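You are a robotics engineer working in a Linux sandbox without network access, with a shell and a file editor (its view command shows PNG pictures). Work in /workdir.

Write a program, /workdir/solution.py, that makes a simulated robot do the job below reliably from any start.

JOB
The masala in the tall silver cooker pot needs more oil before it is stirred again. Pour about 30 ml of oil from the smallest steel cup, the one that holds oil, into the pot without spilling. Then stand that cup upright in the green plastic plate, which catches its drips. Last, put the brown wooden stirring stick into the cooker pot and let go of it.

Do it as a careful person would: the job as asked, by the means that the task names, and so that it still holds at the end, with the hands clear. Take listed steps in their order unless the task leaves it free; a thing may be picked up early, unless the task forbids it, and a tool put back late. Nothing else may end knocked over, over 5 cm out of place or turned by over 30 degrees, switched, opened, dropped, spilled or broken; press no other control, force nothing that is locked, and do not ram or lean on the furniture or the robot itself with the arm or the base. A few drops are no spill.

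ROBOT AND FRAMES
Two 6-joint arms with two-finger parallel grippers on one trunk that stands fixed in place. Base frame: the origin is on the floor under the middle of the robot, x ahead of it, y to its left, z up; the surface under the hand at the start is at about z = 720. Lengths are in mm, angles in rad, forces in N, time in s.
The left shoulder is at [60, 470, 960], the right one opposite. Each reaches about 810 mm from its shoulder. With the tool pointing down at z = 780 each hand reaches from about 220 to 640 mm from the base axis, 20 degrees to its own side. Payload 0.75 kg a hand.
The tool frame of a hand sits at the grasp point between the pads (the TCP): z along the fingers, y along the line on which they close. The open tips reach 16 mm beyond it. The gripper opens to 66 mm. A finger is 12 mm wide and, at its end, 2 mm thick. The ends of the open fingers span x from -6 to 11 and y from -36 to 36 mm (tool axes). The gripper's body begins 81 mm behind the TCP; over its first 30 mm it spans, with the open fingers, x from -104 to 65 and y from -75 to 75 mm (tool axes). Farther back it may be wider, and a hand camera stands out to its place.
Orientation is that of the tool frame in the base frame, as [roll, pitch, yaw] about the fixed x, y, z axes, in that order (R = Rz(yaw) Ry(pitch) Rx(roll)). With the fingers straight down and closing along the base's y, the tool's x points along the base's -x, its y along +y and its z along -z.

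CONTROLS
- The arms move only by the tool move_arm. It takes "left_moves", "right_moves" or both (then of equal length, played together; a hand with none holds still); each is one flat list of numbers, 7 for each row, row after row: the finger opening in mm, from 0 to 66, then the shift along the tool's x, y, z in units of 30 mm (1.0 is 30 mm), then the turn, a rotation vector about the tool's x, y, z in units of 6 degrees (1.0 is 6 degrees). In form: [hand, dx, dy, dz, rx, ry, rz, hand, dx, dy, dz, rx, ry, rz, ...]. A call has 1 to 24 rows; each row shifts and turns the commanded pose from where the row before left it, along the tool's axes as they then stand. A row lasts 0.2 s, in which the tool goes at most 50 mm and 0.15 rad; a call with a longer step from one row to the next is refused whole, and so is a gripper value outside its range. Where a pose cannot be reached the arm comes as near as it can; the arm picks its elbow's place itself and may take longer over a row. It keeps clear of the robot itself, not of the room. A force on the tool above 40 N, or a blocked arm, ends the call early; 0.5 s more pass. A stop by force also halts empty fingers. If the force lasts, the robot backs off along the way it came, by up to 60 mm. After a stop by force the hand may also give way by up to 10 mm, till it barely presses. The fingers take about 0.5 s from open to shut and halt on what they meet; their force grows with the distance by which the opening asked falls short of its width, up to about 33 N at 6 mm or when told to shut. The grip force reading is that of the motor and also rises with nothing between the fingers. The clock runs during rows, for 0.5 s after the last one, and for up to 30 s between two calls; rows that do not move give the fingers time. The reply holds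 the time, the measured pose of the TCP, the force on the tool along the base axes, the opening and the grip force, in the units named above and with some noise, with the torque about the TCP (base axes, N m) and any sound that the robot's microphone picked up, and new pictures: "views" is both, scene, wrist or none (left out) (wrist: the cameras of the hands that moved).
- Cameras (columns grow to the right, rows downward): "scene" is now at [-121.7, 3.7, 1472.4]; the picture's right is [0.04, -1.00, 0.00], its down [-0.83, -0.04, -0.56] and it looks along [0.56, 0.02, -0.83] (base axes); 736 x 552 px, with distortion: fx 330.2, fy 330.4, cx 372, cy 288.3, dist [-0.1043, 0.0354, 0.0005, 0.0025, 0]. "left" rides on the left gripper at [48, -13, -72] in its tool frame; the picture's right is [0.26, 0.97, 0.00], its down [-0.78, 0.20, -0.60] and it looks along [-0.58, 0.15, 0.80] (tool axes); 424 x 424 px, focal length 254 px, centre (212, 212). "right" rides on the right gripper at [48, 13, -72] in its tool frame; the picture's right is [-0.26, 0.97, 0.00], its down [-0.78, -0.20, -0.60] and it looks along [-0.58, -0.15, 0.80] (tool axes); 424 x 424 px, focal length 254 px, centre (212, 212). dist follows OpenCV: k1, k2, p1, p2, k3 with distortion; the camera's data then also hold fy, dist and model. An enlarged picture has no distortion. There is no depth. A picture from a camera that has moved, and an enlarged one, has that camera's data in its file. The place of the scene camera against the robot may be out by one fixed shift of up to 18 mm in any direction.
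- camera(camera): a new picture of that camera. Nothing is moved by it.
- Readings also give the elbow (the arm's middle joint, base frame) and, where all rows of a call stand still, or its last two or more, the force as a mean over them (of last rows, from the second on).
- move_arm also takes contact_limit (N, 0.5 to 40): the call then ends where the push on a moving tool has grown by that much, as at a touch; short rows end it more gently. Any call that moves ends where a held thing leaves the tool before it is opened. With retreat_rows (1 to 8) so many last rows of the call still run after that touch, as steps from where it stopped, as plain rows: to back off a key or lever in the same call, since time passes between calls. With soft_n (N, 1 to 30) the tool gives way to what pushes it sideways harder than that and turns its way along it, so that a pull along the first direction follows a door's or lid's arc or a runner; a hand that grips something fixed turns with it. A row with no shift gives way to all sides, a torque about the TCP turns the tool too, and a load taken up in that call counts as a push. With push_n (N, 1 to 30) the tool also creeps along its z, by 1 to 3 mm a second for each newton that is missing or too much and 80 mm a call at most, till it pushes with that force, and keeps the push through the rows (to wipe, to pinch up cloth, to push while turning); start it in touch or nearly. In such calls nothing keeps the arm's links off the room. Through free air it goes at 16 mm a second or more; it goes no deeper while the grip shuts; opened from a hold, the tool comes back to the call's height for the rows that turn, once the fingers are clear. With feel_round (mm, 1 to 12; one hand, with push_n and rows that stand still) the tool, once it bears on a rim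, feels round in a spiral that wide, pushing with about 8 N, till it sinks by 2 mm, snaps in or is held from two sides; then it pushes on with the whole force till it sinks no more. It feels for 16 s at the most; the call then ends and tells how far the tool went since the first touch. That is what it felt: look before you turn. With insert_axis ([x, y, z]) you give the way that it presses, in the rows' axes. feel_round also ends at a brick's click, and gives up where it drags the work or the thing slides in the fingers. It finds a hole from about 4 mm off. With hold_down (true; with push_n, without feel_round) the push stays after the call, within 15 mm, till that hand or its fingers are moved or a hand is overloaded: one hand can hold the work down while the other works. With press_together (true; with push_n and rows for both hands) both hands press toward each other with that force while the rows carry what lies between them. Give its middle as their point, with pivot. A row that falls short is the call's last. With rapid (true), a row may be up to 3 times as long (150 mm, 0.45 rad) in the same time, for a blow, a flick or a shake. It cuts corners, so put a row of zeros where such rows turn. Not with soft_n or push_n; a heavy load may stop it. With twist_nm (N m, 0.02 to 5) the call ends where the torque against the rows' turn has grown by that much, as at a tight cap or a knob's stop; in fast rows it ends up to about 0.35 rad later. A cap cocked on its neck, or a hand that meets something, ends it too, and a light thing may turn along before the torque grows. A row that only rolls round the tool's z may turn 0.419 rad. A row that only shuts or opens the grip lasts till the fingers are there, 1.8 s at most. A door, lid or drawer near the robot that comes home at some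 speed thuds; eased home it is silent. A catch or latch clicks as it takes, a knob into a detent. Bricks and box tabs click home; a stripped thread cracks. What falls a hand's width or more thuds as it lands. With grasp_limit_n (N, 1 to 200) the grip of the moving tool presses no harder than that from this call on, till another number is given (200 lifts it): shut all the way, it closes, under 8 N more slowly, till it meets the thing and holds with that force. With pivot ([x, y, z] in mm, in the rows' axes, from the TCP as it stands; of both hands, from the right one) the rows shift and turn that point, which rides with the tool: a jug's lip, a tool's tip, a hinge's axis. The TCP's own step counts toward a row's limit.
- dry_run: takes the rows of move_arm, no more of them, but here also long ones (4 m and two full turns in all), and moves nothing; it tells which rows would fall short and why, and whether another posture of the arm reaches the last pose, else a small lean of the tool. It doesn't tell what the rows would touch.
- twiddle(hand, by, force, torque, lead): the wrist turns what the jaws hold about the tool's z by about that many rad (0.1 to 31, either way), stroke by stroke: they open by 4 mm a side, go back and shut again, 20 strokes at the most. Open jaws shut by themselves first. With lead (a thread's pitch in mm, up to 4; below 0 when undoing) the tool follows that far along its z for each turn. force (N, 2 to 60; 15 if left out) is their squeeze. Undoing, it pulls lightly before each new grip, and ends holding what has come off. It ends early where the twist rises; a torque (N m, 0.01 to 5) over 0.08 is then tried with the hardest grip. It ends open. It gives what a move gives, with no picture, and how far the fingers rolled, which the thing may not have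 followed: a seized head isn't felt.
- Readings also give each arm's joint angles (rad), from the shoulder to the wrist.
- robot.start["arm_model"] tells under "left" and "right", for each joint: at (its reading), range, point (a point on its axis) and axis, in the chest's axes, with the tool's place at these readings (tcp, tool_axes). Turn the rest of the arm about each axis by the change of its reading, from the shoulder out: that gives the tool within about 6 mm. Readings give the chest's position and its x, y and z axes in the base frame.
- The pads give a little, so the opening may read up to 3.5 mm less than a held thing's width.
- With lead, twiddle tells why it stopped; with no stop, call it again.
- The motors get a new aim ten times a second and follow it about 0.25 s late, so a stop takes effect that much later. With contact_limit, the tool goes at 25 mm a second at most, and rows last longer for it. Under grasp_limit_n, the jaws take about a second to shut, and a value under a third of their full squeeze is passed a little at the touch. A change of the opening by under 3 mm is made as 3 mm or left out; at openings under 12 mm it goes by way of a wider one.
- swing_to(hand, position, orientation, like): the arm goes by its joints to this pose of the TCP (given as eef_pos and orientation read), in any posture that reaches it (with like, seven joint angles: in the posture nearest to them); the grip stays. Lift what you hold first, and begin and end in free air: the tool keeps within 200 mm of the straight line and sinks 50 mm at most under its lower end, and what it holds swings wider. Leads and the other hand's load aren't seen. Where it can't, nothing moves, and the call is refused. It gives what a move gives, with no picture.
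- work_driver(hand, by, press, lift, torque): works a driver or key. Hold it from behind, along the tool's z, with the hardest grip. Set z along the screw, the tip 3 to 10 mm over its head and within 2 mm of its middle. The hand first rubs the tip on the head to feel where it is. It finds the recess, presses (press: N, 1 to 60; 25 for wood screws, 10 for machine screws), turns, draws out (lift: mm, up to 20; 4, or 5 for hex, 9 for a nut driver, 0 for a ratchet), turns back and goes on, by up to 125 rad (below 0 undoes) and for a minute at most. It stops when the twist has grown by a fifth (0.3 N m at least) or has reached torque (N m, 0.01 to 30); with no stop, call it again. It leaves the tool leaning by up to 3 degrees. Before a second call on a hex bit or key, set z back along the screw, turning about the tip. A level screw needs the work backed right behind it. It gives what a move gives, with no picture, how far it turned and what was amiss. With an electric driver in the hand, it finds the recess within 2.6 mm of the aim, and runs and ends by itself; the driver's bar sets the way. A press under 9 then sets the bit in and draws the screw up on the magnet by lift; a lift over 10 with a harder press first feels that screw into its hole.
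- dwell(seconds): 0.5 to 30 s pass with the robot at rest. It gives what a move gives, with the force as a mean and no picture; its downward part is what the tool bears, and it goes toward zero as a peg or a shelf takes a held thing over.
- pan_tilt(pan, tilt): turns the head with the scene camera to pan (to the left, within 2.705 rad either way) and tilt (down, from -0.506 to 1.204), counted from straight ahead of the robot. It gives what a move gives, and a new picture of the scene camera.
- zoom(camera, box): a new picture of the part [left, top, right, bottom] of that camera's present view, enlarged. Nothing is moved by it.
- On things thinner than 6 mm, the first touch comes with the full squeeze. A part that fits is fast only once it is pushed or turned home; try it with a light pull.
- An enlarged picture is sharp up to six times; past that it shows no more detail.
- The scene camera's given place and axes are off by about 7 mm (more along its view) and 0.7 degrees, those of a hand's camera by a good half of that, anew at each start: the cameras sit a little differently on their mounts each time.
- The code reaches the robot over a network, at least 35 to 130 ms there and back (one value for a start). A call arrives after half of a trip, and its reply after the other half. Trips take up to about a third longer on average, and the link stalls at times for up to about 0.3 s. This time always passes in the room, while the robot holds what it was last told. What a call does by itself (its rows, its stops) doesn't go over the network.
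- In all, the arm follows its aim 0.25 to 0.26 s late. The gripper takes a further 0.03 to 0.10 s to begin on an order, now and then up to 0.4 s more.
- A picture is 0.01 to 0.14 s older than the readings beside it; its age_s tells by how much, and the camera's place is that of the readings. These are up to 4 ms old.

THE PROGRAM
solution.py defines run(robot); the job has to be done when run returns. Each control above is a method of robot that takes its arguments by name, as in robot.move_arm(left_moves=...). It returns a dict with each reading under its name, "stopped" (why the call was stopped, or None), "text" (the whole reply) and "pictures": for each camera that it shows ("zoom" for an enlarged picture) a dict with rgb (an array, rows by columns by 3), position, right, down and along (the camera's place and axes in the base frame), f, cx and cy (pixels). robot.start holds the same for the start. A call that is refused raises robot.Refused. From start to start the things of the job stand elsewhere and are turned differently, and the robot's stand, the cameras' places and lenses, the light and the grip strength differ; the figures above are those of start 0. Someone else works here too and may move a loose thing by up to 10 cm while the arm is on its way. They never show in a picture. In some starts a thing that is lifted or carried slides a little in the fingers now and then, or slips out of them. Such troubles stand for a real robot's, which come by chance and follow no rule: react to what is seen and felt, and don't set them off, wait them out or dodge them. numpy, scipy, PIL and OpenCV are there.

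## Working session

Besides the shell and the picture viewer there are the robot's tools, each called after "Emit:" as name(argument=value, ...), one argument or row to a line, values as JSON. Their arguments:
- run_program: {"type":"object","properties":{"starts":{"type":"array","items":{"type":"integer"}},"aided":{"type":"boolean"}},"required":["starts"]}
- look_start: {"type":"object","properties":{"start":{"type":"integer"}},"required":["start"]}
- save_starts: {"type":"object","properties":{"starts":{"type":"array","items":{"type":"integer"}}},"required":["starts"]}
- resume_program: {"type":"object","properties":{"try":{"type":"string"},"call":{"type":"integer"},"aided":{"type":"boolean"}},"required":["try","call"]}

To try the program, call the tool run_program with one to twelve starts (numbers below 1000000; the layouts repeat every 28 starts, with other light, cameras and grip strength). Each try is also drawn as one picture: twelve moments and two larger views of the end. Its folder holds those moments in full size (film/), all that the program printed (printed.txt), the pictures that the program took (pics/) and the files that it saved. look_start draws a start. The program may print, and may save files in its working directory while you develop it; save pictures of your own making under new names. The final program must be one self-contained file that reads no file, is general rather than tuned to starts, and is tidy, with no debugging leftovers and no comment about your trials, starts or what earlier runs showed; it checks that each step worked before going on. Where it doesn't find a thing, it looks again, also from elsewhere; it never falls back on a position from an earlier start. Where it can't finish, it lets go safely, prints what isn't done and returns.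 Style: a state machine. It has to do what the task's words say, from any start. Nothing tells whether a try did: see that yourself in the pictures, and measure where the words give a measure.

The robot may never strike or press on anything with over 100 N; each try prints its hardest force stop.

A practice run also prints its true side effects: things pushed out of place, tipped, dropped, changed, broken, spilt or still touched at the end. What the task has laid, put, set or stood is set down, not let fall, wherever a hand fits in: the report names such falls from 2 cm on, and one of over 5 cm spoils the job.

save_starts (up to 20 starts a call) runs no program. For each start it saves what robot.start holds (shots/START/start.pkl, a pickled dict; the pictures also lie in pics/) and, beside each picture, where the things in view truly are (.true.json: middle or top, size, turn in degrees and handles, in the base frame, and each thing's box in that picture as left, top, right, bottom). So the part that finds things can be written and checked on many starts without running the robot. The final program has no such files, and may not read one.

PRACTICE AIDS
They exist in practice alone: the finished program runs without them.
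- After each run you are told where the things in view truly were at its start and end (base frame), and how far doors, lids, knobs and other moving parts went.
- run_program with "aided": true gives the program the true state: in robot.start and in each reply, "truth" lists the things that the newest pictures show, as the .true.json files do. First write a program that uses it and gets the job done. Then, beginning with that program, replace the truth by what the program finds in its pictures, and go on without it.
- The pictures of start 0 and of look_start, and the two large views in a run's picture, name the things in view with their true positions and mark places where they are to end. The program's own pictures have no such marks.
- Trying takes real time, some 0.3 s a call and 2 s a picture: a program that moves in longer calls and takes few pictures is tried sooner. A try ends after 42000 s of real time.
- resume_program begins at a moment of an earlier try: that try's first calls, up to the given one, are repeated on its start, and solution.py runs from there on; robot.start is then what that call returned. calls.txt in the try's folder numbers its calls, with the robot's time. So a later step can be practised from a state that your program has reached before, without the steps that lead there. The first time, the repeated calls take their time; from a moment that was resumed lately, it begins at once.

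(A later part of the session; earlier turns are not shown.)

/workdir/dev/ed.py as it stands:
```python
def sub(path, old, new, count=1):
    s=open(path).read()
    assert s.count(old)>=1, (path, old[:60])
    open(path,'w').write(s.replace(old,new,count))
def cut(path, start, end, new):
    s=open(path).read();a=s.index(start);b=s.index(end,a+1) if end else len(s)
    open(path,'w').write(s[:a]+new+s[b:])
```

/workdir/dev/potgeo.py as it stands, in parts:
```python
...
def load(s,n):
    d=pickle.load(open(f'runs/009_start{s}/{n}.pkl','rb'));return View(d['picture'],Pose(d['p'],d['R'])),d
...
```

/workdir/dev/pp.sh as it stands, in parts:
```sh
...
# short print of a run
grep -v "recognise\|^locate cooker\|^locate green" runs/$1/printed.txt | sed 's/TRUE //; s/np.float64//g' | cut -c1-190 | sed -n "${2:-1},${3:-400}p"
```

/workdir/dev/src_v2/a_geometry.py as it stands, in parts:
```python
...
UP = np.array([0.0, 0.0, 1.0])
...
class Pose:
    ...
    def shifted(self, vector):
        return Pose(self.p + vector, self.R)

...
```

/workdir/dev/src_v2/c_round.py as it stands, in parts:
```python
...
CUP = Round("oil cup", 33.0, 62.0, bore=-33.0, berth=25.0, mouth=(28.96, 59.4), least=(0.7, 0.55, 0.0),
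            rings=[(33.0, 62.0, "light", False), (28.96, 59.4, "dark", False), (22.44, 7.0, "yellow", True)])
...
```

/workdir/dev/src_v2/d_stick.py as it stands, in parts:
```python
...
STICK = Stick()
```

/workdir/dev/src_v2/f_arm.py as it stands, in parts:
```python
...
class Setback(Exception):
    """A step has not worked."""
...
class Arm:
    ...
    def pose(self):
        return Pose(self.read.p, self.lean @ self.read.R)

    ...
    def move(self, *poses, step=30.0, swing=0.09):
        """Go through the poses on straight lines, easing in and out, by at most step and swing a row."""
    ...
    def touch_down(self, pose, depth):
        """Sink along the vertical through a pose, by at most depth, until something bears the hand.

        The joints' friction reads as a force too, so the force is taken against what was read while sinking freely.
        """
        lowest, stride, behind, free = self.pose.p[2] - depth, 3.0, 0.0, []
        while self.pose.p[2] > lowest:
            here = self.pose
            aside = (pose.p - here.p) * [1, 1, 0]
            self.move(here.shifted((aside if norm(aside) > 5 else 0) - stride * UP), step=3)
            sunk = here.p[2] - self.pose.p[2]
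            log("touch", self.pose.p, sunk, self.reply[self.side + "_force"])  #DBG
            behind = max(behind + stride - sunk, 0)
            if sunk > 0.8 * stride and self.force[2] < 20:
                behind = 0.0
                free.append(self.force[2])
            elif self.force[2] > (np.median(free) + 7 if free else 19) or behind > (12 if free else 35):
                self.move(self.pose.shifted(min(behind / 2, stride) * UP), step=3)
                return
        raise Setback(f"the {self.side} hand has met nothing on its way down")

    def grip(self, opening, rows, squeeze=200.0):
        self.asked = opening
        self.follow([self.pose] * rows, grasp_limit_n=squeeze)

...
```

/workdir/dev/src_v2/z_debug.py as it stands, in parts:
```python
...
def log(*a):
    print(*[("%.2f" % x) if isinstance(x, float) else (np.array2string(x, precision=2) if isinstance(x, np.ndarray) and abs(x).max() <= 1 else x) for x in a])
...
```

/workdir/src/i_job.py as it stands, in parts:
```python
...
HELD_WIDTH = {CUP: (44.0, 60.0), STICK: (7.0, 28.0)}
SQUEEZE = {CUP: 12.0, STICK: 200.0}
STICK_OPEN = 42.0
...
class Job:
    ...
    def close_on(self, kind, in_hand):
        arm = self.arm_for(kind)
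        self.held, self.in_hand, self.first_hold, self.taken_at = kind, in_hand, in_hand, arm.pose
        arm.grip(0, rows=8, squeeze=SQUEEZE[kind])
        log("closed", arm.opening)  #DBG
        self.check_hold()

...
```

```bash
cd /workdir && for s in 2 3 6 8 9 10; do echo "--- $s"; grep "^=====\|^[A-Z_]*: \|STOPPED\|holds oil\|PASS" runs/014_start$s/printed.txt | sed 's/=====//' | cut -c1-170 | tr '\n' ';' ; echo; done
```

```text
--- 2
 SURVEY 0.00; TAKE_CUP 5.80;holds oil 0.92 0.12; POUR 40.60;PASS 0 tilt 63.76 reached 61.15 error -0.39 left 33.08 poured 16.49;PASS 1 tilt 68.59 reached 68.79 error 0.22 left 18.93 poured 30.64; PLACE_CUP 94.60; CHECK_CUP 133.00; LOOK_IN_POT 140.40; TAKE_STICK 149.60; PLACE_STICK 188.10; LOOK_IN_POT 216.30;
--- 3
 SURVEY 0.00; TAKE_CUP 6.80;holds oil 1.08 0.19; POUR 36.00;PASS 0 tilt 64.13 reached 63.07 error 0.62 left 27.68 poured 21.23;PASS 1 tilt 69.02 reached 68.15 error 0.72 left 19.13 poured 29.78; PLACE_CUP 97.20; CHECK_CUP 143.90; LOOK_IN_POT 150.70; TAKE_STICK 164.60;TAKE_STICK: the stick is not seen lying where it was; RECOVER 182.70; SURVEY 184.90; TAKE_STICK 189.20; SHIFT_STICK 189.20; SURVEY 244.30; LOOK_IN_POT 248.40; TAKE_STICK 257.10; PLACE_STICK 292.20; LOOK_IN_POT 311.60;
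--- 6
 SURVEY 0.00; TAKE_CUP 6.30;holds oil 0.79 0.05; POUR 32.60;PASS 0 tilt 64.76 reached 63.52 error 0.65 left 26.85 poured 20.96;PASS 1 tilt 69.75 reached 69.74 error 0.61 left 16.92 poured 30.89; PLACE_CUP 87.70; CHECK_CUP 128.60; LOOK_IN_POT 135.50; TAKE_STICK 149.00; PLACE_STICK 185.60; LOOK_IN_POT 209.30;
--- 8
 SURVEY 0.00; TAKE_CUP 6.50;holds oil 0.89 0.14; POUR 34.60;PASS 0 tilt 65.14 reached 63.97 error -1.20 left 29.33 poured 17.83;PASS 1 tilt 70.19 reached 71.15 error -1.88 left 18.52 poured 28.64; PLACE_CUP 91.40; CHECK_CUP 128.10; LOOK_IN_POT 134.80; TAKE_STICK 143.20;STOPPED stopped in row 1 (left hand): the force on the tool passed its limit at 62 N (the readings are from after the stop); the commanded pose is now the measured one [6;TAKE_STICK: the left arm was stopped: stopped in row 1 (left hand): the force on the tool passed its limit at 62 N (the readings are from after the stop); the commanded p; RECOVER 170.70; SURVEY 174.20; LOOK_IN_POT 179.70; TAKE_STICK 188.20;STOPPED stopped in row 1 (left hand): the force on the tool passed its limit at 78 N (the readings are from after the stop); the commanded pose is now the measured one [7;TAKE_STICK: the left arm was stopped: stopped in row 1 (left hand): the force on the tool passed its limit at 78 N (the readings are from after the stop); the commanded p; RECOVER 212.90; SURVEY 216.40; LOOK_IN_POT 222.10; TAKE_STICK 230.60;STOPPED stopped in row 1 (left hand): the force on the tool passed its limit at 75 N (the readings are from after the stop); the commanded pose is now the measured one [6;TAKE_STICK: the left arm was stopped: stopped in row 1 (left hand): the force on the tool passed its limit at 75 N (the readings are from after the stop); the commanded p; RECOVER 255.60; SURVEY 259.10; LOOK_IN_POT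 264.80; TAKE_STICK 273.70;STOPPED stopped in row 1 (left hand): the force on the tool passed its limit at 75 N (the readings are from after the stop); the commanded pose is now the measured one [5;TAKE_STICK: the left arm was stopped: stopped in row 1 (left hand): the force on the tool passed its limit at 75 N (the readings are from after the stop); the commanded p; RECOVER 300.10; SURVEY 303.90; PLACE_STICK 303.90; LOOK_IN_POT 322.10;
--- 9
 SURVEY 0.00; TAKE_CUP 6.20;holds oil 1.26 0.15; POUR 36.90;PASS 0 tilt 66.30 reached 65.22 error -0.59 left 26.03 poured 19.18;PASS 1 tilt 71.56 reached 72.44 error -1.67 left 16.32 poured 28.89; PLACE_CUP 93.80; CHECK_CUP 129.90; LOOK_IN_POT 136.50; TAKE_STICK 146.10; PLACE_STICK 185.70; LOOK_IN_POT 207.90;
--- 10
 SURVEY 0.00; TAKE_CUP 6.10;holds oil 0.87 0.05; POUR 34.20;PASS 0 tilt 63.64 reached 61.90 error -0.13 left 31.20 poured 18.58;PASS 1 tilt 68.45 reached 69.04 error 0.37 left 18.32 poured 31.46; PLACE_CUP 91.00; CHECK_CUP 130.30; LOOK_IN_POT 137.60; TAKE_STICK 153.10;STOPPED stopped in row 7 (left hand): the held thing left the tool; the commanded pose is now the measured one [-0.9, -0.6, 1.3] [270.1 555.6 833.1];TAKE_STICK: the left arm was stopped: stopped in row 7 (left hand): the held thing left the tool; the commanded pose is now the measured one; RECOVER 191.80; SURVEY 195.60; LOOK_IN_POT 202.30; TAKE_STICK 211.90;STOPPED stopped in row 7 (left hand): the held thing left the tool; the commanded pose is now the measured one [-3.8, -2.3, 1.2] [255.1 566.4 765.9];TAKE_STICK: the left arm was stopped: stopped in row 7 (left hand): the held thing left the tool; the commanded pose is now the measured one; RECOVER 243.80; SURVEY 247.90; LOOK_IN_POT 255.10; TAKE_STICK 264.50;TAKE_STICK: the stick is not seen lying where it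 was; RECOVER 281.50; SURVEY 283.70; TAKE_STICK 290.90; PLACE_STICK 327.00; LOOK_IN_POT 350.40;
```

```bash
cd /workdir && sed -n '/===== TAKE_STICK 143/,/===== RECOVER/p' runs/014_start8/printed.txt | grep -v recognise | cut -c1-260; echo ......; sed -n '/===== TAKE_STICK 273/,/===== SURVEY/p' runs/014_start8/printed.txt | grep -v recognise | cut -c1-260 | tail -14
```

```text
===== TAKE_STICK 143.20
locate cooker pot [383.   60.3 720. ] TRUE [402.0, 55.0, 788.0] yaw 170.0 tilt 0 z [720.0, 855.0]
locate stirring stick [296.8 329.2 724.5] TRUE [313.0, 325.0, 724.0] yaw 94.0 tilt 0 z [720.0, 729.0]
plan take the stick ease 0.74 cost 0.21
lying stick [295.8 401.4 720.7] 88.56 pitch 0.05 1.00 TRUE [313.0, 325.0, 724.0] yaw 94.0 tilt 0 z [720.0, 729.0]
lying stick [297.3 394.3 719.5] 87.82 pitch 0.22 1.00 TRUE [313.0, 325.0, 724.0] yaw 94.0 tilt 0 z [720.0, 729.0]
lying stick [299.5 391.9 719.9] 87.46 pitch 0.51 1.00 TRUE [313.0, 325.0, 724.0] yaw 94.0 tilt 0 z [720.0, 729.0]
touch [297.3 398.8 740.6] 2.60 [-5.5, 0.8, 7.9]
touch [297.8 398.8 738.3] 2.30 [-4.9, 1.6, 6.4]
touch [297.2 398.5 735.1] 3.20 [-5.1, 1.4, 8.9]
touch [297.8 398.7 733.4] 1.70 [-7.1, 4.5, 18.4]
lying stick [300.5 390.8 720.4] 87.43 pitch 0.52 1.00 TRUE [313.0, 325.0, 724.0] yaw 94.0 tilt 0 z [720.0, 729.0]
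touched; miss [-0.3 -2.8 -1.1] [298.  398.1 733.9] grip 68 18.00 0.00 1
STOPPED stopped in row 1 (left hand): the force on the tool passed its limit at 62 N (the readings are from after the stop); the commanded pose is now the measured one [6.4, -1.1, -1.0] [294.5 398.1 733.1]
TAKE_STICK: the left arm was stopped: stopped in row 1 (left hand): the force on the tool passed its limit at 62 N (the readings are from after the stop); the commanded pose is now the measured one
===== RECOVER 170.70
......
touch [285.8 387.8 748.4] 2.10 [-4.4, 1.3, 7.5]
touch [285.5 387.8 745.4] 3.00 [-5.7, 1.4, 7.6]
touch [286.  387.6 741.6] 3.80 [-4.8, 1.6, 6.7]
touch [285.7 387.5 739.5] 2.10 [-6.7, 2.0, 8.4]
touch [285.9 387.4 736.6] 2.90 [-4.9, 1.6, 7.6]
touch [287.4 387.4 736.1] 0.50 [-11.9, 8.6, 27.9]
lying stick [288.1 386.4 721.4] 93.90 pitch 1.59 0.99 TRUE [308.0, 321.0, 724.0] yaw 101.0 tilt 0 z [720.0, 729.0]
touched; miss [-0.64 -0.21 -0.07] [287.8 388.2 735.7] grip 68 18.00 0.00 0
STOPPED stopped in row 1 (left hand): the force on the tool passed its limit at 75 N (the readings are from after the stop); the commanded pose is now the measured one [5.8, 2.5, -2.1] [281.3 386.4 735.8]
TAKE_STICK: the left arm was stopped: stopped in row 1 (left hand): the force on the tool passed its limit at 75 N (the readings are from after the stop); the commanded pose is now the measured one
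===== RECOVER 300.10
held stick 0.99 [70.5  0.1  0.7] swing 1.90 world [280.2 316.5 917.2] 1.76 16.00 TRUE [288.0, 312.0, 925.0] yaw 100.0 tilt 2 z [918.0, 932.0]
held stick 0.99 [70.9  0.1  0.4] swing 2.99 world [291.2 316.  924.4] 2.94 15.80 TRUE [299.0, 312.0, 932.0] yaw 98.0 tilt 1 z [927.0, 937.0]
===== SURVEY 303.90
```

```bash
cd /workdir && sed -n '/===== TAKE_STICK 153/,/===== TAKE_STICK 290/p' runs/014_start10/printed.txt | grep -v "recognise\|locate cooker\|^touch " | cut -c1-220
```

```text
===== TAKE_STICK 153.10
locate stirring stick [309.3 495.  724.5] TRUE [326.0, 520.0, 724.0] yaw 149.0 tilt 0 z [720.0, 729.0]
plan take the stick ease 0.67 cost 0.17
lying stick [268.2 555.5 724.6] 146.85 pitch 0.03 1.00 TRUE [326.0, 520.0, 724.0] yaw 149.0 tilt 0 z [720.0, 729.0]
lying stick [268.  557.1 725. ] 146.94 pitch -0.06 1.00 TRUE [326.0, 520.0, 724.0] yaw 149.0 tilt 0 z [720.0, 729.0]
lying stick [268.1 558.3 725.1] 146.98 pitch 0.02 1.00 TRUE [326.0, 520.0, 724.0] yaw 149.0 tilt 0 z [720.0, 729.0]
lying stick [268.1 559.5 724.9] 147.24 pitch -0.78 1.00 TRUE [326.0, 520.0, 724.0] yaw 149.0 tilt 0 z [720.0, 729.0]
touched; miss [1.  3.  1.2] [269.2 562.3 737.1] grip 68 -6.00 0.00 1
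closed 16.20
held stick 1.02 [66.1 -0.1 -0.4] swing -1.39 world [325.4 523.7 725.3] -0.94 16.20 TRUE [327.0, 521.0, 725.0] yaw 150.0 tilt 0 z [720.0, 729.0]
STOPPED stopped in row 7 (left hand): the held thing left the tool; the commanded pose is now the measured one [-0.9, -0.6, 1.3] [270.1 555.6 833.1]
TAKE_STICK: the left arm was stopped: stopped in row 7 (left hand): the held thing left the tool; the commanded pose is now the measured one
===== RECOVER 191.80
===== SURVEY 195.60
===== LOOK_IN_POT 202.30
pot [370.6  11.9 721.2] [0.43 0.47 0.98 0.72] lean [-0.1 -1.2  0. ] TRUE [374.0, 8.0, 788.0] yaw 162.0 tilt 0 z [720.0, 855.0]
stick in pot 0.03
===== TAKE_STICK 211.90
locate stirring stick [297.8 502.9 724.5] TRUE [315.0, 528.0, 724.0] yaw 149.0 tilt 0 z [720.0, 729.0]
plan take the stick ease 0.73 cost 0.17
lying stick [257.2 563.7 724.5] 146.35 pitch -0.06 1.00 TRUE [315.0, 528.0, 724.0] yaw 149.0 tilt 0 z [720.0, 729.0]
lying stick [257.1 565.6 725.1] 146.46 pitch -0.00 1.00 TRUE [315.0, 528.0, 724.0] yaw 149.0 tilt 0 z [720.0, 729.0]
lying stick [257.1 566.7 725.3] 146.51 pitch 0.01 1.00 TRUE [315.0, 528.0, 724.0] yaw 149.0 tilt 0 z [720.0, 729.0]
lying stick [257.1 567.7 725.2] 146.57 pitch -0.34 1.00 TRUE [315.0, 528.0, 724.0] yaw 149.0 tilt 0 z [720.0, 729.0]
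touched; miss [0.7 2.8 1.3] [257.8 570.5 737.3] grip 68 -6.00 0.00 1
closed 16.20
held stick 0.98 [64.3 -0.1 -0.3] swing -3.38 world [312.4 533.2 727.5] -2.89 16.20 TRUE [315.0, 529.0, 725.0] yaw 148.0 tilt 0 z [720.0, 729.0]
STOPPED stopped in row 7 (left hand): the held thing left the tool; the commanded pose is now the measured one [-3.8, -2.3, 1.2] [255.1 566.4 765.9]
TAKE_STICK: the left arm was stopped: stopped in row 7 (left hand): the held thing left the tool; the commanded pose is now the measured one
===== RECOVER 243.80
===== SURVEY 247.90
===== LOOK_IN_POT 255.10
pot [371.   12.1 721. ] [0.44 0.47 0.98 0.73] lean [-0.  -1.2  0. ] TRUE [374.0, 8.0, 788.0] yaw 162.0 tilt 0 z [720.0, 855.0]
stick in pot 0.02
===== TAKE_STICK 264.50
locate stirring stick [295.5 505.  724.5] TRUE [312.0, 531.0, 724.0] yaw 149.0 tilt 0 z [720.0, 729.0]
plan take the stick ease 0.73 cost 0.17
lying stick [255.  565.9 724.5] 146.47 pitch -0.01 1.00 TRUE [312.0, 531.0, 724.0] yaw 149.0 tilt 0 z [720.0, 729.0]
lying stick [255.  566.4 724.8] 146.70 pitch -0.15 1.02 TRUE [313.0, 530.0, 725.0] yaw 149.0 tilt 0 z [720.0, 729.0]
lying stick [253.  601.6 724.9] 179.99 pitch -0.04 0.16 TRUE [346.0, 456.0, 724.0] yaw 148.0 tilt 0 z [720.0, 729.0]
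TAKE_STICK: the stick is not seen lying where it was
===== RECOVER 281.50
===== SURVEY 283.70
===== TAKE_STICK 290.90
```

```bash
cd /workdir && python3 - <<'EOF'
import pickle,numpy as np
np.set_printoptions(precision=2,suppress=True,linewidth=200)
d=pickle.load(open('runs/014_start8/moves.pkl','rb'))['log']
for i,e in enumerate(d):
    if e['r']['stopped']:
        for f in d[i-3:i+2]:
            r=f['r'];s=f['side']
            print(r['clock'],len(f['rows']),'open',f['rows'][0,0],'sum',f['rows'][:,1:4].sum(0)*30,f['opts'],r[s+'_eef_pos'],r[s+'_force'],r[s+'_moment'],r[s+'_opening'],r[s+'_gripper_force'],np.array(r[s+'_joint angles']))
        print()
EOF
ls runs/014_start8/*.pkl | head -30
```

```text
167.9 3 open 42.0 sum [-0.91  0.17  2.85] {} [297.2, 398.5, 735.1] [-5.1, 1.4, 8.9] [-0.36, 0.21, -0.15] 41.9 0.1 [0.04 0.37 0.   2.55 1.1  0.35 0.5 ]
169.0 3 open 42.0 sum [-0.91  0.16  2.85] {} [297.8, 398.7, 733.4] [-7.1, 4.5, 18.4] [-0.25, 0.6, -0.27] 42.7 2.2 [0.04 0.38 0.   2.55 1.12 0.35 0.47]
169.8 1 open 42.0 sum [ 0.2  -0.04 -0.62] {} [297.8, 398.7, 733.3] [-9.1, 2.8, 15.8] [-0.03, 0.48, -0.08] 42.7 2.0 [0.04 0.38 0.   2.55 1.12 0.35 0.47]
170.7 8 open 0.0 sum [0. 0. 0.] {'grasp_limit_n': 200.0} [294.5, 398.1, 733.1] [6.4, -1.1, -1.0] [-0.19, 0.1, 0.18] 31.0 0.0 [0.04 0.38 0.   2.56 1.13 0.36 0.45]
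172.3 5 open 42.0 sum [0. 0. 0.] {'grasp_limit_n': 200.0} [294.9, 398.2, 733.4] [7.5, 0.4, -3.3] [-0.46, 0.24, 0.08] 41.0 0.0 [0.04 0.38 0.   2.56 1.13 0.35 0.46]

210.1 3 open 42.0 sum [-0.92  0.2   2.85] {} [292.5, 396.1, 735.9] [-6.0, -0.4, 8.6] [-0.34, 0.2, -0.18] 41.9 0.0 [0.05 0.36 0.   2.58 1.2  0.34 0.42]
211.2 3 open 42.0 sum [-0.92  0.19  2.85] {} [293.2, 396.1, 733.8] [-11.2, 7.4, 21.2] [-0.48, 0.79, -0.21] 42.7 1.9 [0.05 0.37 0.   2.58 1.23 0.33 0.39]
212.0 1 open 42.0 sum [ 0.31 -0.07 -0.95] {} [293.0, 396.2, 733.7] [-8.6, 5.1, 16.3] [-0.34, 0.65, -0.13] 42.1 1.4 [0.05 0.37 0.   2.58 1.23 0.33 0.41]
212.9 8 open 0.0 sum [0. 0. 0.] {'grasp_limit_n': 200.0} [287.6, 395.4, 733.5] [7.8, 1.7, 0.9] [-0.34, 0.25, -0.11] 30.4 0.0 [0.05 0.37 0.   2.59 1.23 0.34 0.4 ]
214.5 5 open 42.0 sum [0. 0. 0.] {'grasp_limit_n': 200.0} [287.0, 395.8, 733.5] [5.3, 1.3, 0.3] [-0.04, 0.12, -0.09] 41.2 0.0 [0.05 0.37 0.   2.59 1.21 0.34 0.42]

252.3 3 open 42.0 sum [ 0.92 -0.17  2.85] {} [292.0, 388.5, 737.0] [-3.1, 0.7, 7.6] [-0.33, 0.21, -0.16] 41.6 0.1 [ 0.09  0.35  0.    2.59  1.26  0.32 -2.69]
253.4 3 open 42.0 sum [ 0.92 -0.18  2.85] {} [292.4, 388.5, 736.1] [-6.1, 5.5, 19.5] [-0.13, 0.73, -0.35] 42.5 2.9 [ 0.09  0.36  0.    2.59  1.29  0.32 -2.72]
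254.6 3 open 42.0 sum [-0.63  0.14 -1.95] {} [292.0, 388.8, 736.0] [-9.3, 2.8, 14.2] [0.12, 0.42, 0.04] 41.8 0.9 [ 0.09  0.36  0.    2.59  1.28  0.31 -2.71]
255.6 8 open 0.0 sum [0. 0. 0.] {'grasp_limit_n': 200.0} [286.7, 387.3, 735.6] [6.9, 1.6, 1.6] [-0.36, 0.29, -0.1] 30.4 0.1 [ 0.09  0.36  0.    2.6   1.26  0.33 -2.69]
257.2 5 open 42.0 sum [0. 0. 0.] {'grasp_limit_n': 200.0} [285.8, 387.9, 735.7] [6.7, 1.9, 0.4] [-0.19, 0.18, -0.16] 42.1 0.1 [ 0.09  0.36  0.    2.6   1.24  0.33 -2.67]

297.2 3 open 42.0 sum [ 0.91 -0.17  2.85] {} [285.9, 387.4, 736.6] [-4.9, 1.6, 7.6] [-0.37, 0.16, -0.18] 41.9 0.0 [ 0.11  0.35  0.    2.62  1.36  0.3  -2.73]
298.3 3 open 42.0 sum [ 0.91 -0.18  2.85] {} [287.4, 387.4, 736.1] [-11.9, 8.6, 27.9] [0.0, 1.03, -0.36] 43.6 4.8 [ 0.11  0.35  0.    2.62  1.4   0.3  -2.78]
299.1 1 open 42.0 sum [-0.38  0.09 -1.19] {} [286.9, 387.6, 736.0] [-7.1, 5.6, 16.8] [0.25, 0.7, -0.09] 42.7 2.2 [ 0.11  0.35  0.    2.62  1.39  0.3  -2.77]
300.1 8 open 0.0 sum [0. 0. 0.] {'grasp_limit_n': 200.0} [281.3, 386.4, 735.8] [5.8, 2.5, -2.1] [-0.39, 0.08, 0.08] 26.6 0.1 [ 0.1   0.35  0.    2.62  1.38  0.31 -2.74]
302.5 9 open 0.0 sum [ -64.04    9.22 -193.68] {} [273.7, 387.0, 933.6] [3.5, 0.1, -11.1] [-0.07, -0.39, 0.13] 16.0 32.7 [ 0.1  -0.4   0.    2.44  0.35  1.05 -1.57]

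runs/014_start8/held0302.5.pkl
runs/014_start8/held0303.9.pkl
runs/014_start8/held0308.3.pkl
runs/014_start8/held0309.9.pkl
runs/014_start8/held0313.2.pkl
runs/014_start8/held0315.0.pkl
runs/014_start8/held0317.6.pkl
runs/014_start8/lying0158.6.pkl
runs/014_start8/lying0160.6.pkl
runs/014_start8/lying0162.1.pkl
runs/014_start8/lying0169.8.pkl
runs/014_start8/lying0201.6.pkl
runs/014_start8/lying0203.5.pkl
runs/014_start8/lying0205.1.pkl
runs/014_start8/lying0212.0.pkl
runs/014_start8/lying0241.6.pkl
runs/014_start8/lying0243.6.pkl
runs/014_start8/lying0245.3.pkl
runs/014_start8/lying0254.6.pkl
runs/014_start8/lying0284.9.pkl
runs/014_start8/lying0286.9.pkl
runs/014_start8/lying0288.7.pkl
runs/014_start8/lying0299.1.pkl
runs/014_start8/moves.pkl
runs/014_start8/pot0139.6.pkl
runs/014_start8/pot0184.7.pkl
runs/014_start8/pot0227.1.pkl
runs/014_start8/pot0270.2.pkl
runs/014_start8/pot0325.1.pkl
```

```bash
cd /workdir && cat > dev/track.py <<'EOF'
import pickle,numpy as np,sys
np.set_printoptions(precision=1,suppress=True,linewidth=200)
run,t0,t1=sys.argv[1],float(sys.argv[2]),float(sys.argv[3]);names=sys.argv[4:]
d=pickle.load(open('runs/%s/moves.pkl'%run,'rb'))['log']
for f in d:
    r=f['r'];s=f['side']
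    if t0<=r['clock']<=t1:
        tr=[(t['centre'],t['tilt']) for n in names for t in r.get('truth') or [] if n in t['name']]
        print(r['clock'],len(f['rows']),'o',f['rows'][0,0],f['rows'][:,1:4].sum(0)*30,np.array(r[s+'_eef_pos']),np.array(r[s+'_force']),r[s+'_opening'],*tr)
EOF
python3 dev/track.py 014_start3 112 147 "oil cup" plate; echo; python3 dev/track.py 014_start9 112 132 "oil cup" plate
```

```text
113.8 5 o 0.0 [-22.9   3.1  31.2] [ 321.2 -274.9  787.3] [-4.  -2.6  6.7] 52.9 ([324.0, -266.0, 798.0], 1) ([323.0, -268.0, 729.0], 0) ([658.0, -365.0, 801.0], 0)
115.1 1 o 0.0 [-4.6  0.3  5.5] [ 319.9 -274.9  779.2] [-6.3 -2.9  7.1] 52.9 ([322.0, -266.0, 790.0], 1) ([323.0, -268.0, 729.0], 0) ([658.0, -365.0, 801.0], 0)
119.5 3 o 0.0 [-5.6  0.4  6.8] [ 320.2 -274.8  771. ] [-6.5 -3.8  8.2] 52.9 ([323.0, -266.0, 782.0], 1) ([323.0, -268.0, 729.0], 0) ([658.0, -365.0, 801.0], 0)
120.7 3 o 0.0 [-1.9  0.1  2.3] [ 320.7 -274.7  766.9] [-6.4 -4.5  8.9] 52.9 ([324.0, -266.0, 778.0], 1) ([323.0, -268.0, 729.0], 0) ([658.0, -365.0, 801.0], 0)
121.9 3 o 0.0 [-1.9  0.1  2.3] [ 320.7 -274.4  764.8] [-6.7 -3.7  8.5] 52.9 ([323.0, -266.0, 775.0], 1) ([323.0, -268.0, 729.0], 0) ([658.0, -365.0, 801.0], 0)
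123.1 3 o 0.0 [-1.9  0.1  2.3] [ 320.3 -274.3  760.9] [-5.9 -4.3  8.8] 52.9 ([323.0, -266.0, 772.0], 1) ([323.0, -268.0, 729.0], 0) ([658.0, -365.0, 801.0], 0)
124.2 3 o 0.0 [-1.9  0.1  2.3] [ 319.9 -273.9  757.9] [-6.  -3.6  8.1] 52.9 ([323.0, -265.0, 769.0], 1) ([323.0, -268.0, 729.0], 0) ([658.0, -365.0, 801.0], 0)
125.4 3 o 0.0 [-1.9  0.1  2.3] [ 320.8 -273.9  754.9] [-6.7 -4.6  8.1] 52.9 ([324.0, -265.0, 766.0], 1) ([323.0, -268.0, 729.0], 0) ([658.0, -365.0, 801.0], 0)
126.6 3 o 0.0 [-1.9  0.1  2.3] [ 320.8 -273.7  752.6] [-6.5 -4.5  7.8] 52.9 ([324.0, -265.0, 764.0], 1) ([323.0, -268.0, 729.0], 0) ([658.0, -365.0, 801.0], 0)
127.8 3 o 0.0 [-1.9  0.1  2.3] [ 320.  -274.   749.1] [-5.9 -3.8  8.7] 52.9 ([323.0, -265.0, 760.0], 1) ([323.0, -268.0, 729.0], 0) ([658.0, -365.0, 801.0], 0)
128.9 3 o 0.0 [-1.9  0.1  2.3] [ 319.8 -273.9  746.3] [-6.2 -4.2  7.9] 52.9 ([323.0, -265.0, 757.0], 1) ([323.0, -268.0, 729.0], 0) ([658.0, -365.0, 801.0], 0)
130.1 3 o 0.0 [-1.9  0.1  2.3] [ 319.9 -273.5  744.1] [-6.  -5.  11.5] 53.3 ([323.0, -265.0, 755.0], 0) ([323.0, -268.0, 729.0], 0) ([658.0, -365.0, 801.0], 0)
132.0 3 o 0.0 [-1.9  0.1  2.3] [ 322.3 -271.8  741.9] [-1.6 -0.5  8.1] 52.5 ([325.0, -264.0, 755.0], 0) ([323.0, -268.0, 729.0], 0) ([658.0, -365.0, 801.0], 0)
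133.2 3 o 0.0 [-1.9  0.1  2.3] [ 322.4 -271.4  740.1] [-4.6 -2.8 14.6] 52.2 ([325.0, -264.0, 755.0], 0) ([323.0, -268.0, 729.0], 0) ([658.0, -365.0, 801.0], 0)
134.4 3 o 0.0 [-2.   0.1  2.3] [ 322.6 -270.9  736.9] [-3.4 -1.  14.3] 51.4 ([325.0, -264.0, 755.0], 0) ([323.0, -268.0, 729.0], 0) ([658.0, -365.0, 801.0], 0)
136.2 5 o 0.0 [-6.  -0.1 -1.2] [ 324.2 -271.7  736. ] [ 2.8  5.9 11.7] 51.1 ([326.0, -265.0, 755.0], 0) ([323.0, -268.0, 729.0], 0) ([658.0, -365.0, 801.0], 0)
137.8 5 o 0.0 [-6.  -1.9 -1.2] [ 323.9 -274.5  736.1] [ 6.8  6.5 12.7] 51.1 ([326.0, -267.0, 755.0], 0) ([323.0, -269.0, 729.0], 0) ([658.0, -365.0, 801.0], 0)
138.9 3 o 0.0 [-2.   0.1  2.2] [ 324.1 -274.8  735.7] [ 3.2  1.6 22.3] 51.1 ([326.0, -267.0, 755.0], 0) ([323.0, -270.0, 729.0], 0) ([658.0, -365.0, 801.0], 0)
140.1 3 o 0.0 [ 2.  -0.1 -2.2] [ 324.1 -274.9  735.8] [2.8 4.1 9.9] 51.1 ([326.0, -267.0, 755.0], 0) ([323.0, -270.0, 729.0], 0) ([658.0, -365.0, 801.0], 0)
141.9 5 o 66.0 [0. 0. 0.] [ 324.4 -276.2  735.6] [ 1.9  2.7 11. ] 65.1 ([323.0, -267.0, 755.0], 0) ([318.0, -269.0, 729.0], 0) ([658.0, -365.0, 801.0], 0)
143.9 7 o 66.0 [ -0.2  -2.  -70. ] [ 296.7 -321.4  776.6] [  7.4   1.5 -13.2] 65.9 ([311.0, -278.0, 755.0], 0) ([306.0, -279.0, 729.0], 0) ([658.0, -365.0, 801.0], 0)
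146.1 8 o 66.0 [ 105.4   -8.7 -124.6] [ 293.2 -323.3  936.2] [  1.    0.9 -10.4] 65.9 ([311.0, -278.0, 755.0], 0) ([306.0, -279.0, 729.0], 0) ([658.0, -365.0, 801.0], 0)

112.7 3 o 0.0 [-1.9  0.1  2.3] [ 305.3 -217.3  763.4] [-5.6 -2.8  7.7] 53.1 ([297.0, -208.0, 771.0], 2) ([299.0, -209.0, 729.0], 0)
113.9 3 o 0.0 [-1.9  0.1  2.3] [ 304.8 -217.4  760.2] [-6.3 -2.5  8.1] 53.1 ([296.0, -208.0, 767.0], 2) ([299.0, -209.0, 729.0], 0)
115.1 3 o 0.0 [-1.9  0.1  2.3] [ 305.6 -217.1  757.7] [-5.4 -4.6  8.8] 53.1 ([297.0, -208.0, 765.0], 2) ([299.0, -209.0, 729.0], 0)
116.3 3 o 0.0 [-1.9  0.1  2.3] [ 305.4 -217.3  754.3] [-5.1 -3.9  8.1] 53.1 ([296.0, -208.0, 762.0], 2) ([299.0, -209.0, 729.0], 0)
117.5 3 o 0.0 [-1.9  0.1  2.3] [ 305.4 -217.   751.2] [-5.6 -4.7  7.9] 53.1 ([297.0, -207.0, 759.0], 2) ([299.0, -209.0, 729.0], 0)
118.7 3 o 0.0 [-1.9  0.1  2.3] [ 305.  -216.4  748.3] [-4.5 -3.5  9.4] 53.1 ([296.0, -207.0, 756.0], 1) ([299.0, -209.0, 729.0], 0)
119.9 3 o 0.0 [-1.9  0.1  2.3] [ 305.6 -215.4  747.1] [-6.4 -4.6 11.2] 53.1 ([296.0, -206.0, 755.0], 0) ([299.0, -209.0, 729.0], 0)
121.1 3 o 0.0 [-1.9  0.1  2.3] [ 305.8 -214.8  745.5] [-7.5 -2.  13.5] 52.8 ([296.0, -206.0, 755.0], 0) ([299.0, -209.0, 729.0], 0)
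122.3 3 o 0.0 [-1.9  0.1  2.3] [ 307.3 -214.1  743. ] [-3.8 -3.4 12.2] 52.1 ([297.0, -205.0, 755.0], 0) ([299.0, -209.0, 729.0], 0)
123.8 3 o 0.0 [-1.9  0.1  2.3] [ 307.7 -213.6  740.1] [-2.2 -2.9 12.6] 51.8 ([298.0, -205.0, 755.0], 0) ([299.0, -209.0, 729.0], 0)
125.5 3 o 0.0 [-1.9  0.1  2.3] [ 308.9 -212.6  739.3] [-6.  -4.7 18.5] 51.5 ([299.0, -204.0, 755.0], 0) ([299.0, -209.0, 729.0], 0)
126.3 1 o 0.0 [ 0.7 -0.  -0.8] [ 308.9 -212.5  739.3] [-5.9 -3.3 12.4] 51.5 ([299.0, -204.0, 755.0], 0) ([299.0, -208.0, 729.0], 0)
127.9 5 o 66.0 [0. 0. 0.] [ 308.7 -211.6  739.6] [-2.3 -2.4 11.6] 65.3 ([304.0, -204.0, 755.0], 0) ([306.0, -209.0, 729.0], 0)
129.9 7 o 66.0 [  1.5  -0.3 -70. ] [ 293.8 -256.4  783.8] [  7.8   4.4 -12.2] 65.7 ([297.0, -214.0, 755.0], 0) ([300.0, -218.0, 729.0], 0) ([658.0, -415.0, 801.0], 0)
```

```bash
cd /workdir && python3 - <<'EOF'
exec(open('dev/ed.py').read())
A='src/f_arm.py';J='src/i_job.py'
sub(A,'''                self.move(self.pose.shifted(min(behind / 2, stride) * UP), step=3)
                return
        raise Setback(f"the {self.side} hand has met nothing on its way down")
''','''                return self.lift_off()
        raise Setback(f"the {self.side} hand has met nothing on its way down")

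    def lift_off(self):
        """Rise until the hand just begins to move, so that its fingers can open or shut without dragging."""
        lowest = self.pose.p[2]
        for _ in range(14):
            self.move(self.pose.shifted(np.clip((self.force[2] + 12) / 6, 1.5, 5) * UP), step=3)
            log("lift", self.pose.p[2] - lowest, self.force)  #DBG
            if self.pose.p[2] > lowest + 0.7 and self.force[2] < 0:
                return
''')
sub(A,'''"""Sink along the vertical through a pose, by at most depth, until something bears the hand.
''','''"""Sink along the vertical through a pose, by at most depth, until something bears the hand, and lift off.
''')
sub(J,'''        arm.grip(0, rows=8, squeeze=SQUEEZE[kind])
''','''        for squeeze in SQUEEZES[kind]:
            arm.grip(0, rows=8, squeeze=squeeze)
''')
sub(J,"SQUEEZE = {CUP: 12.0, STICK: 200.0}","SQUEEZES = {CUP: (12.0,), STICK: (7.0, 200.0)}")
EOF
./build.sh
```

```text
1577 solution.py
```

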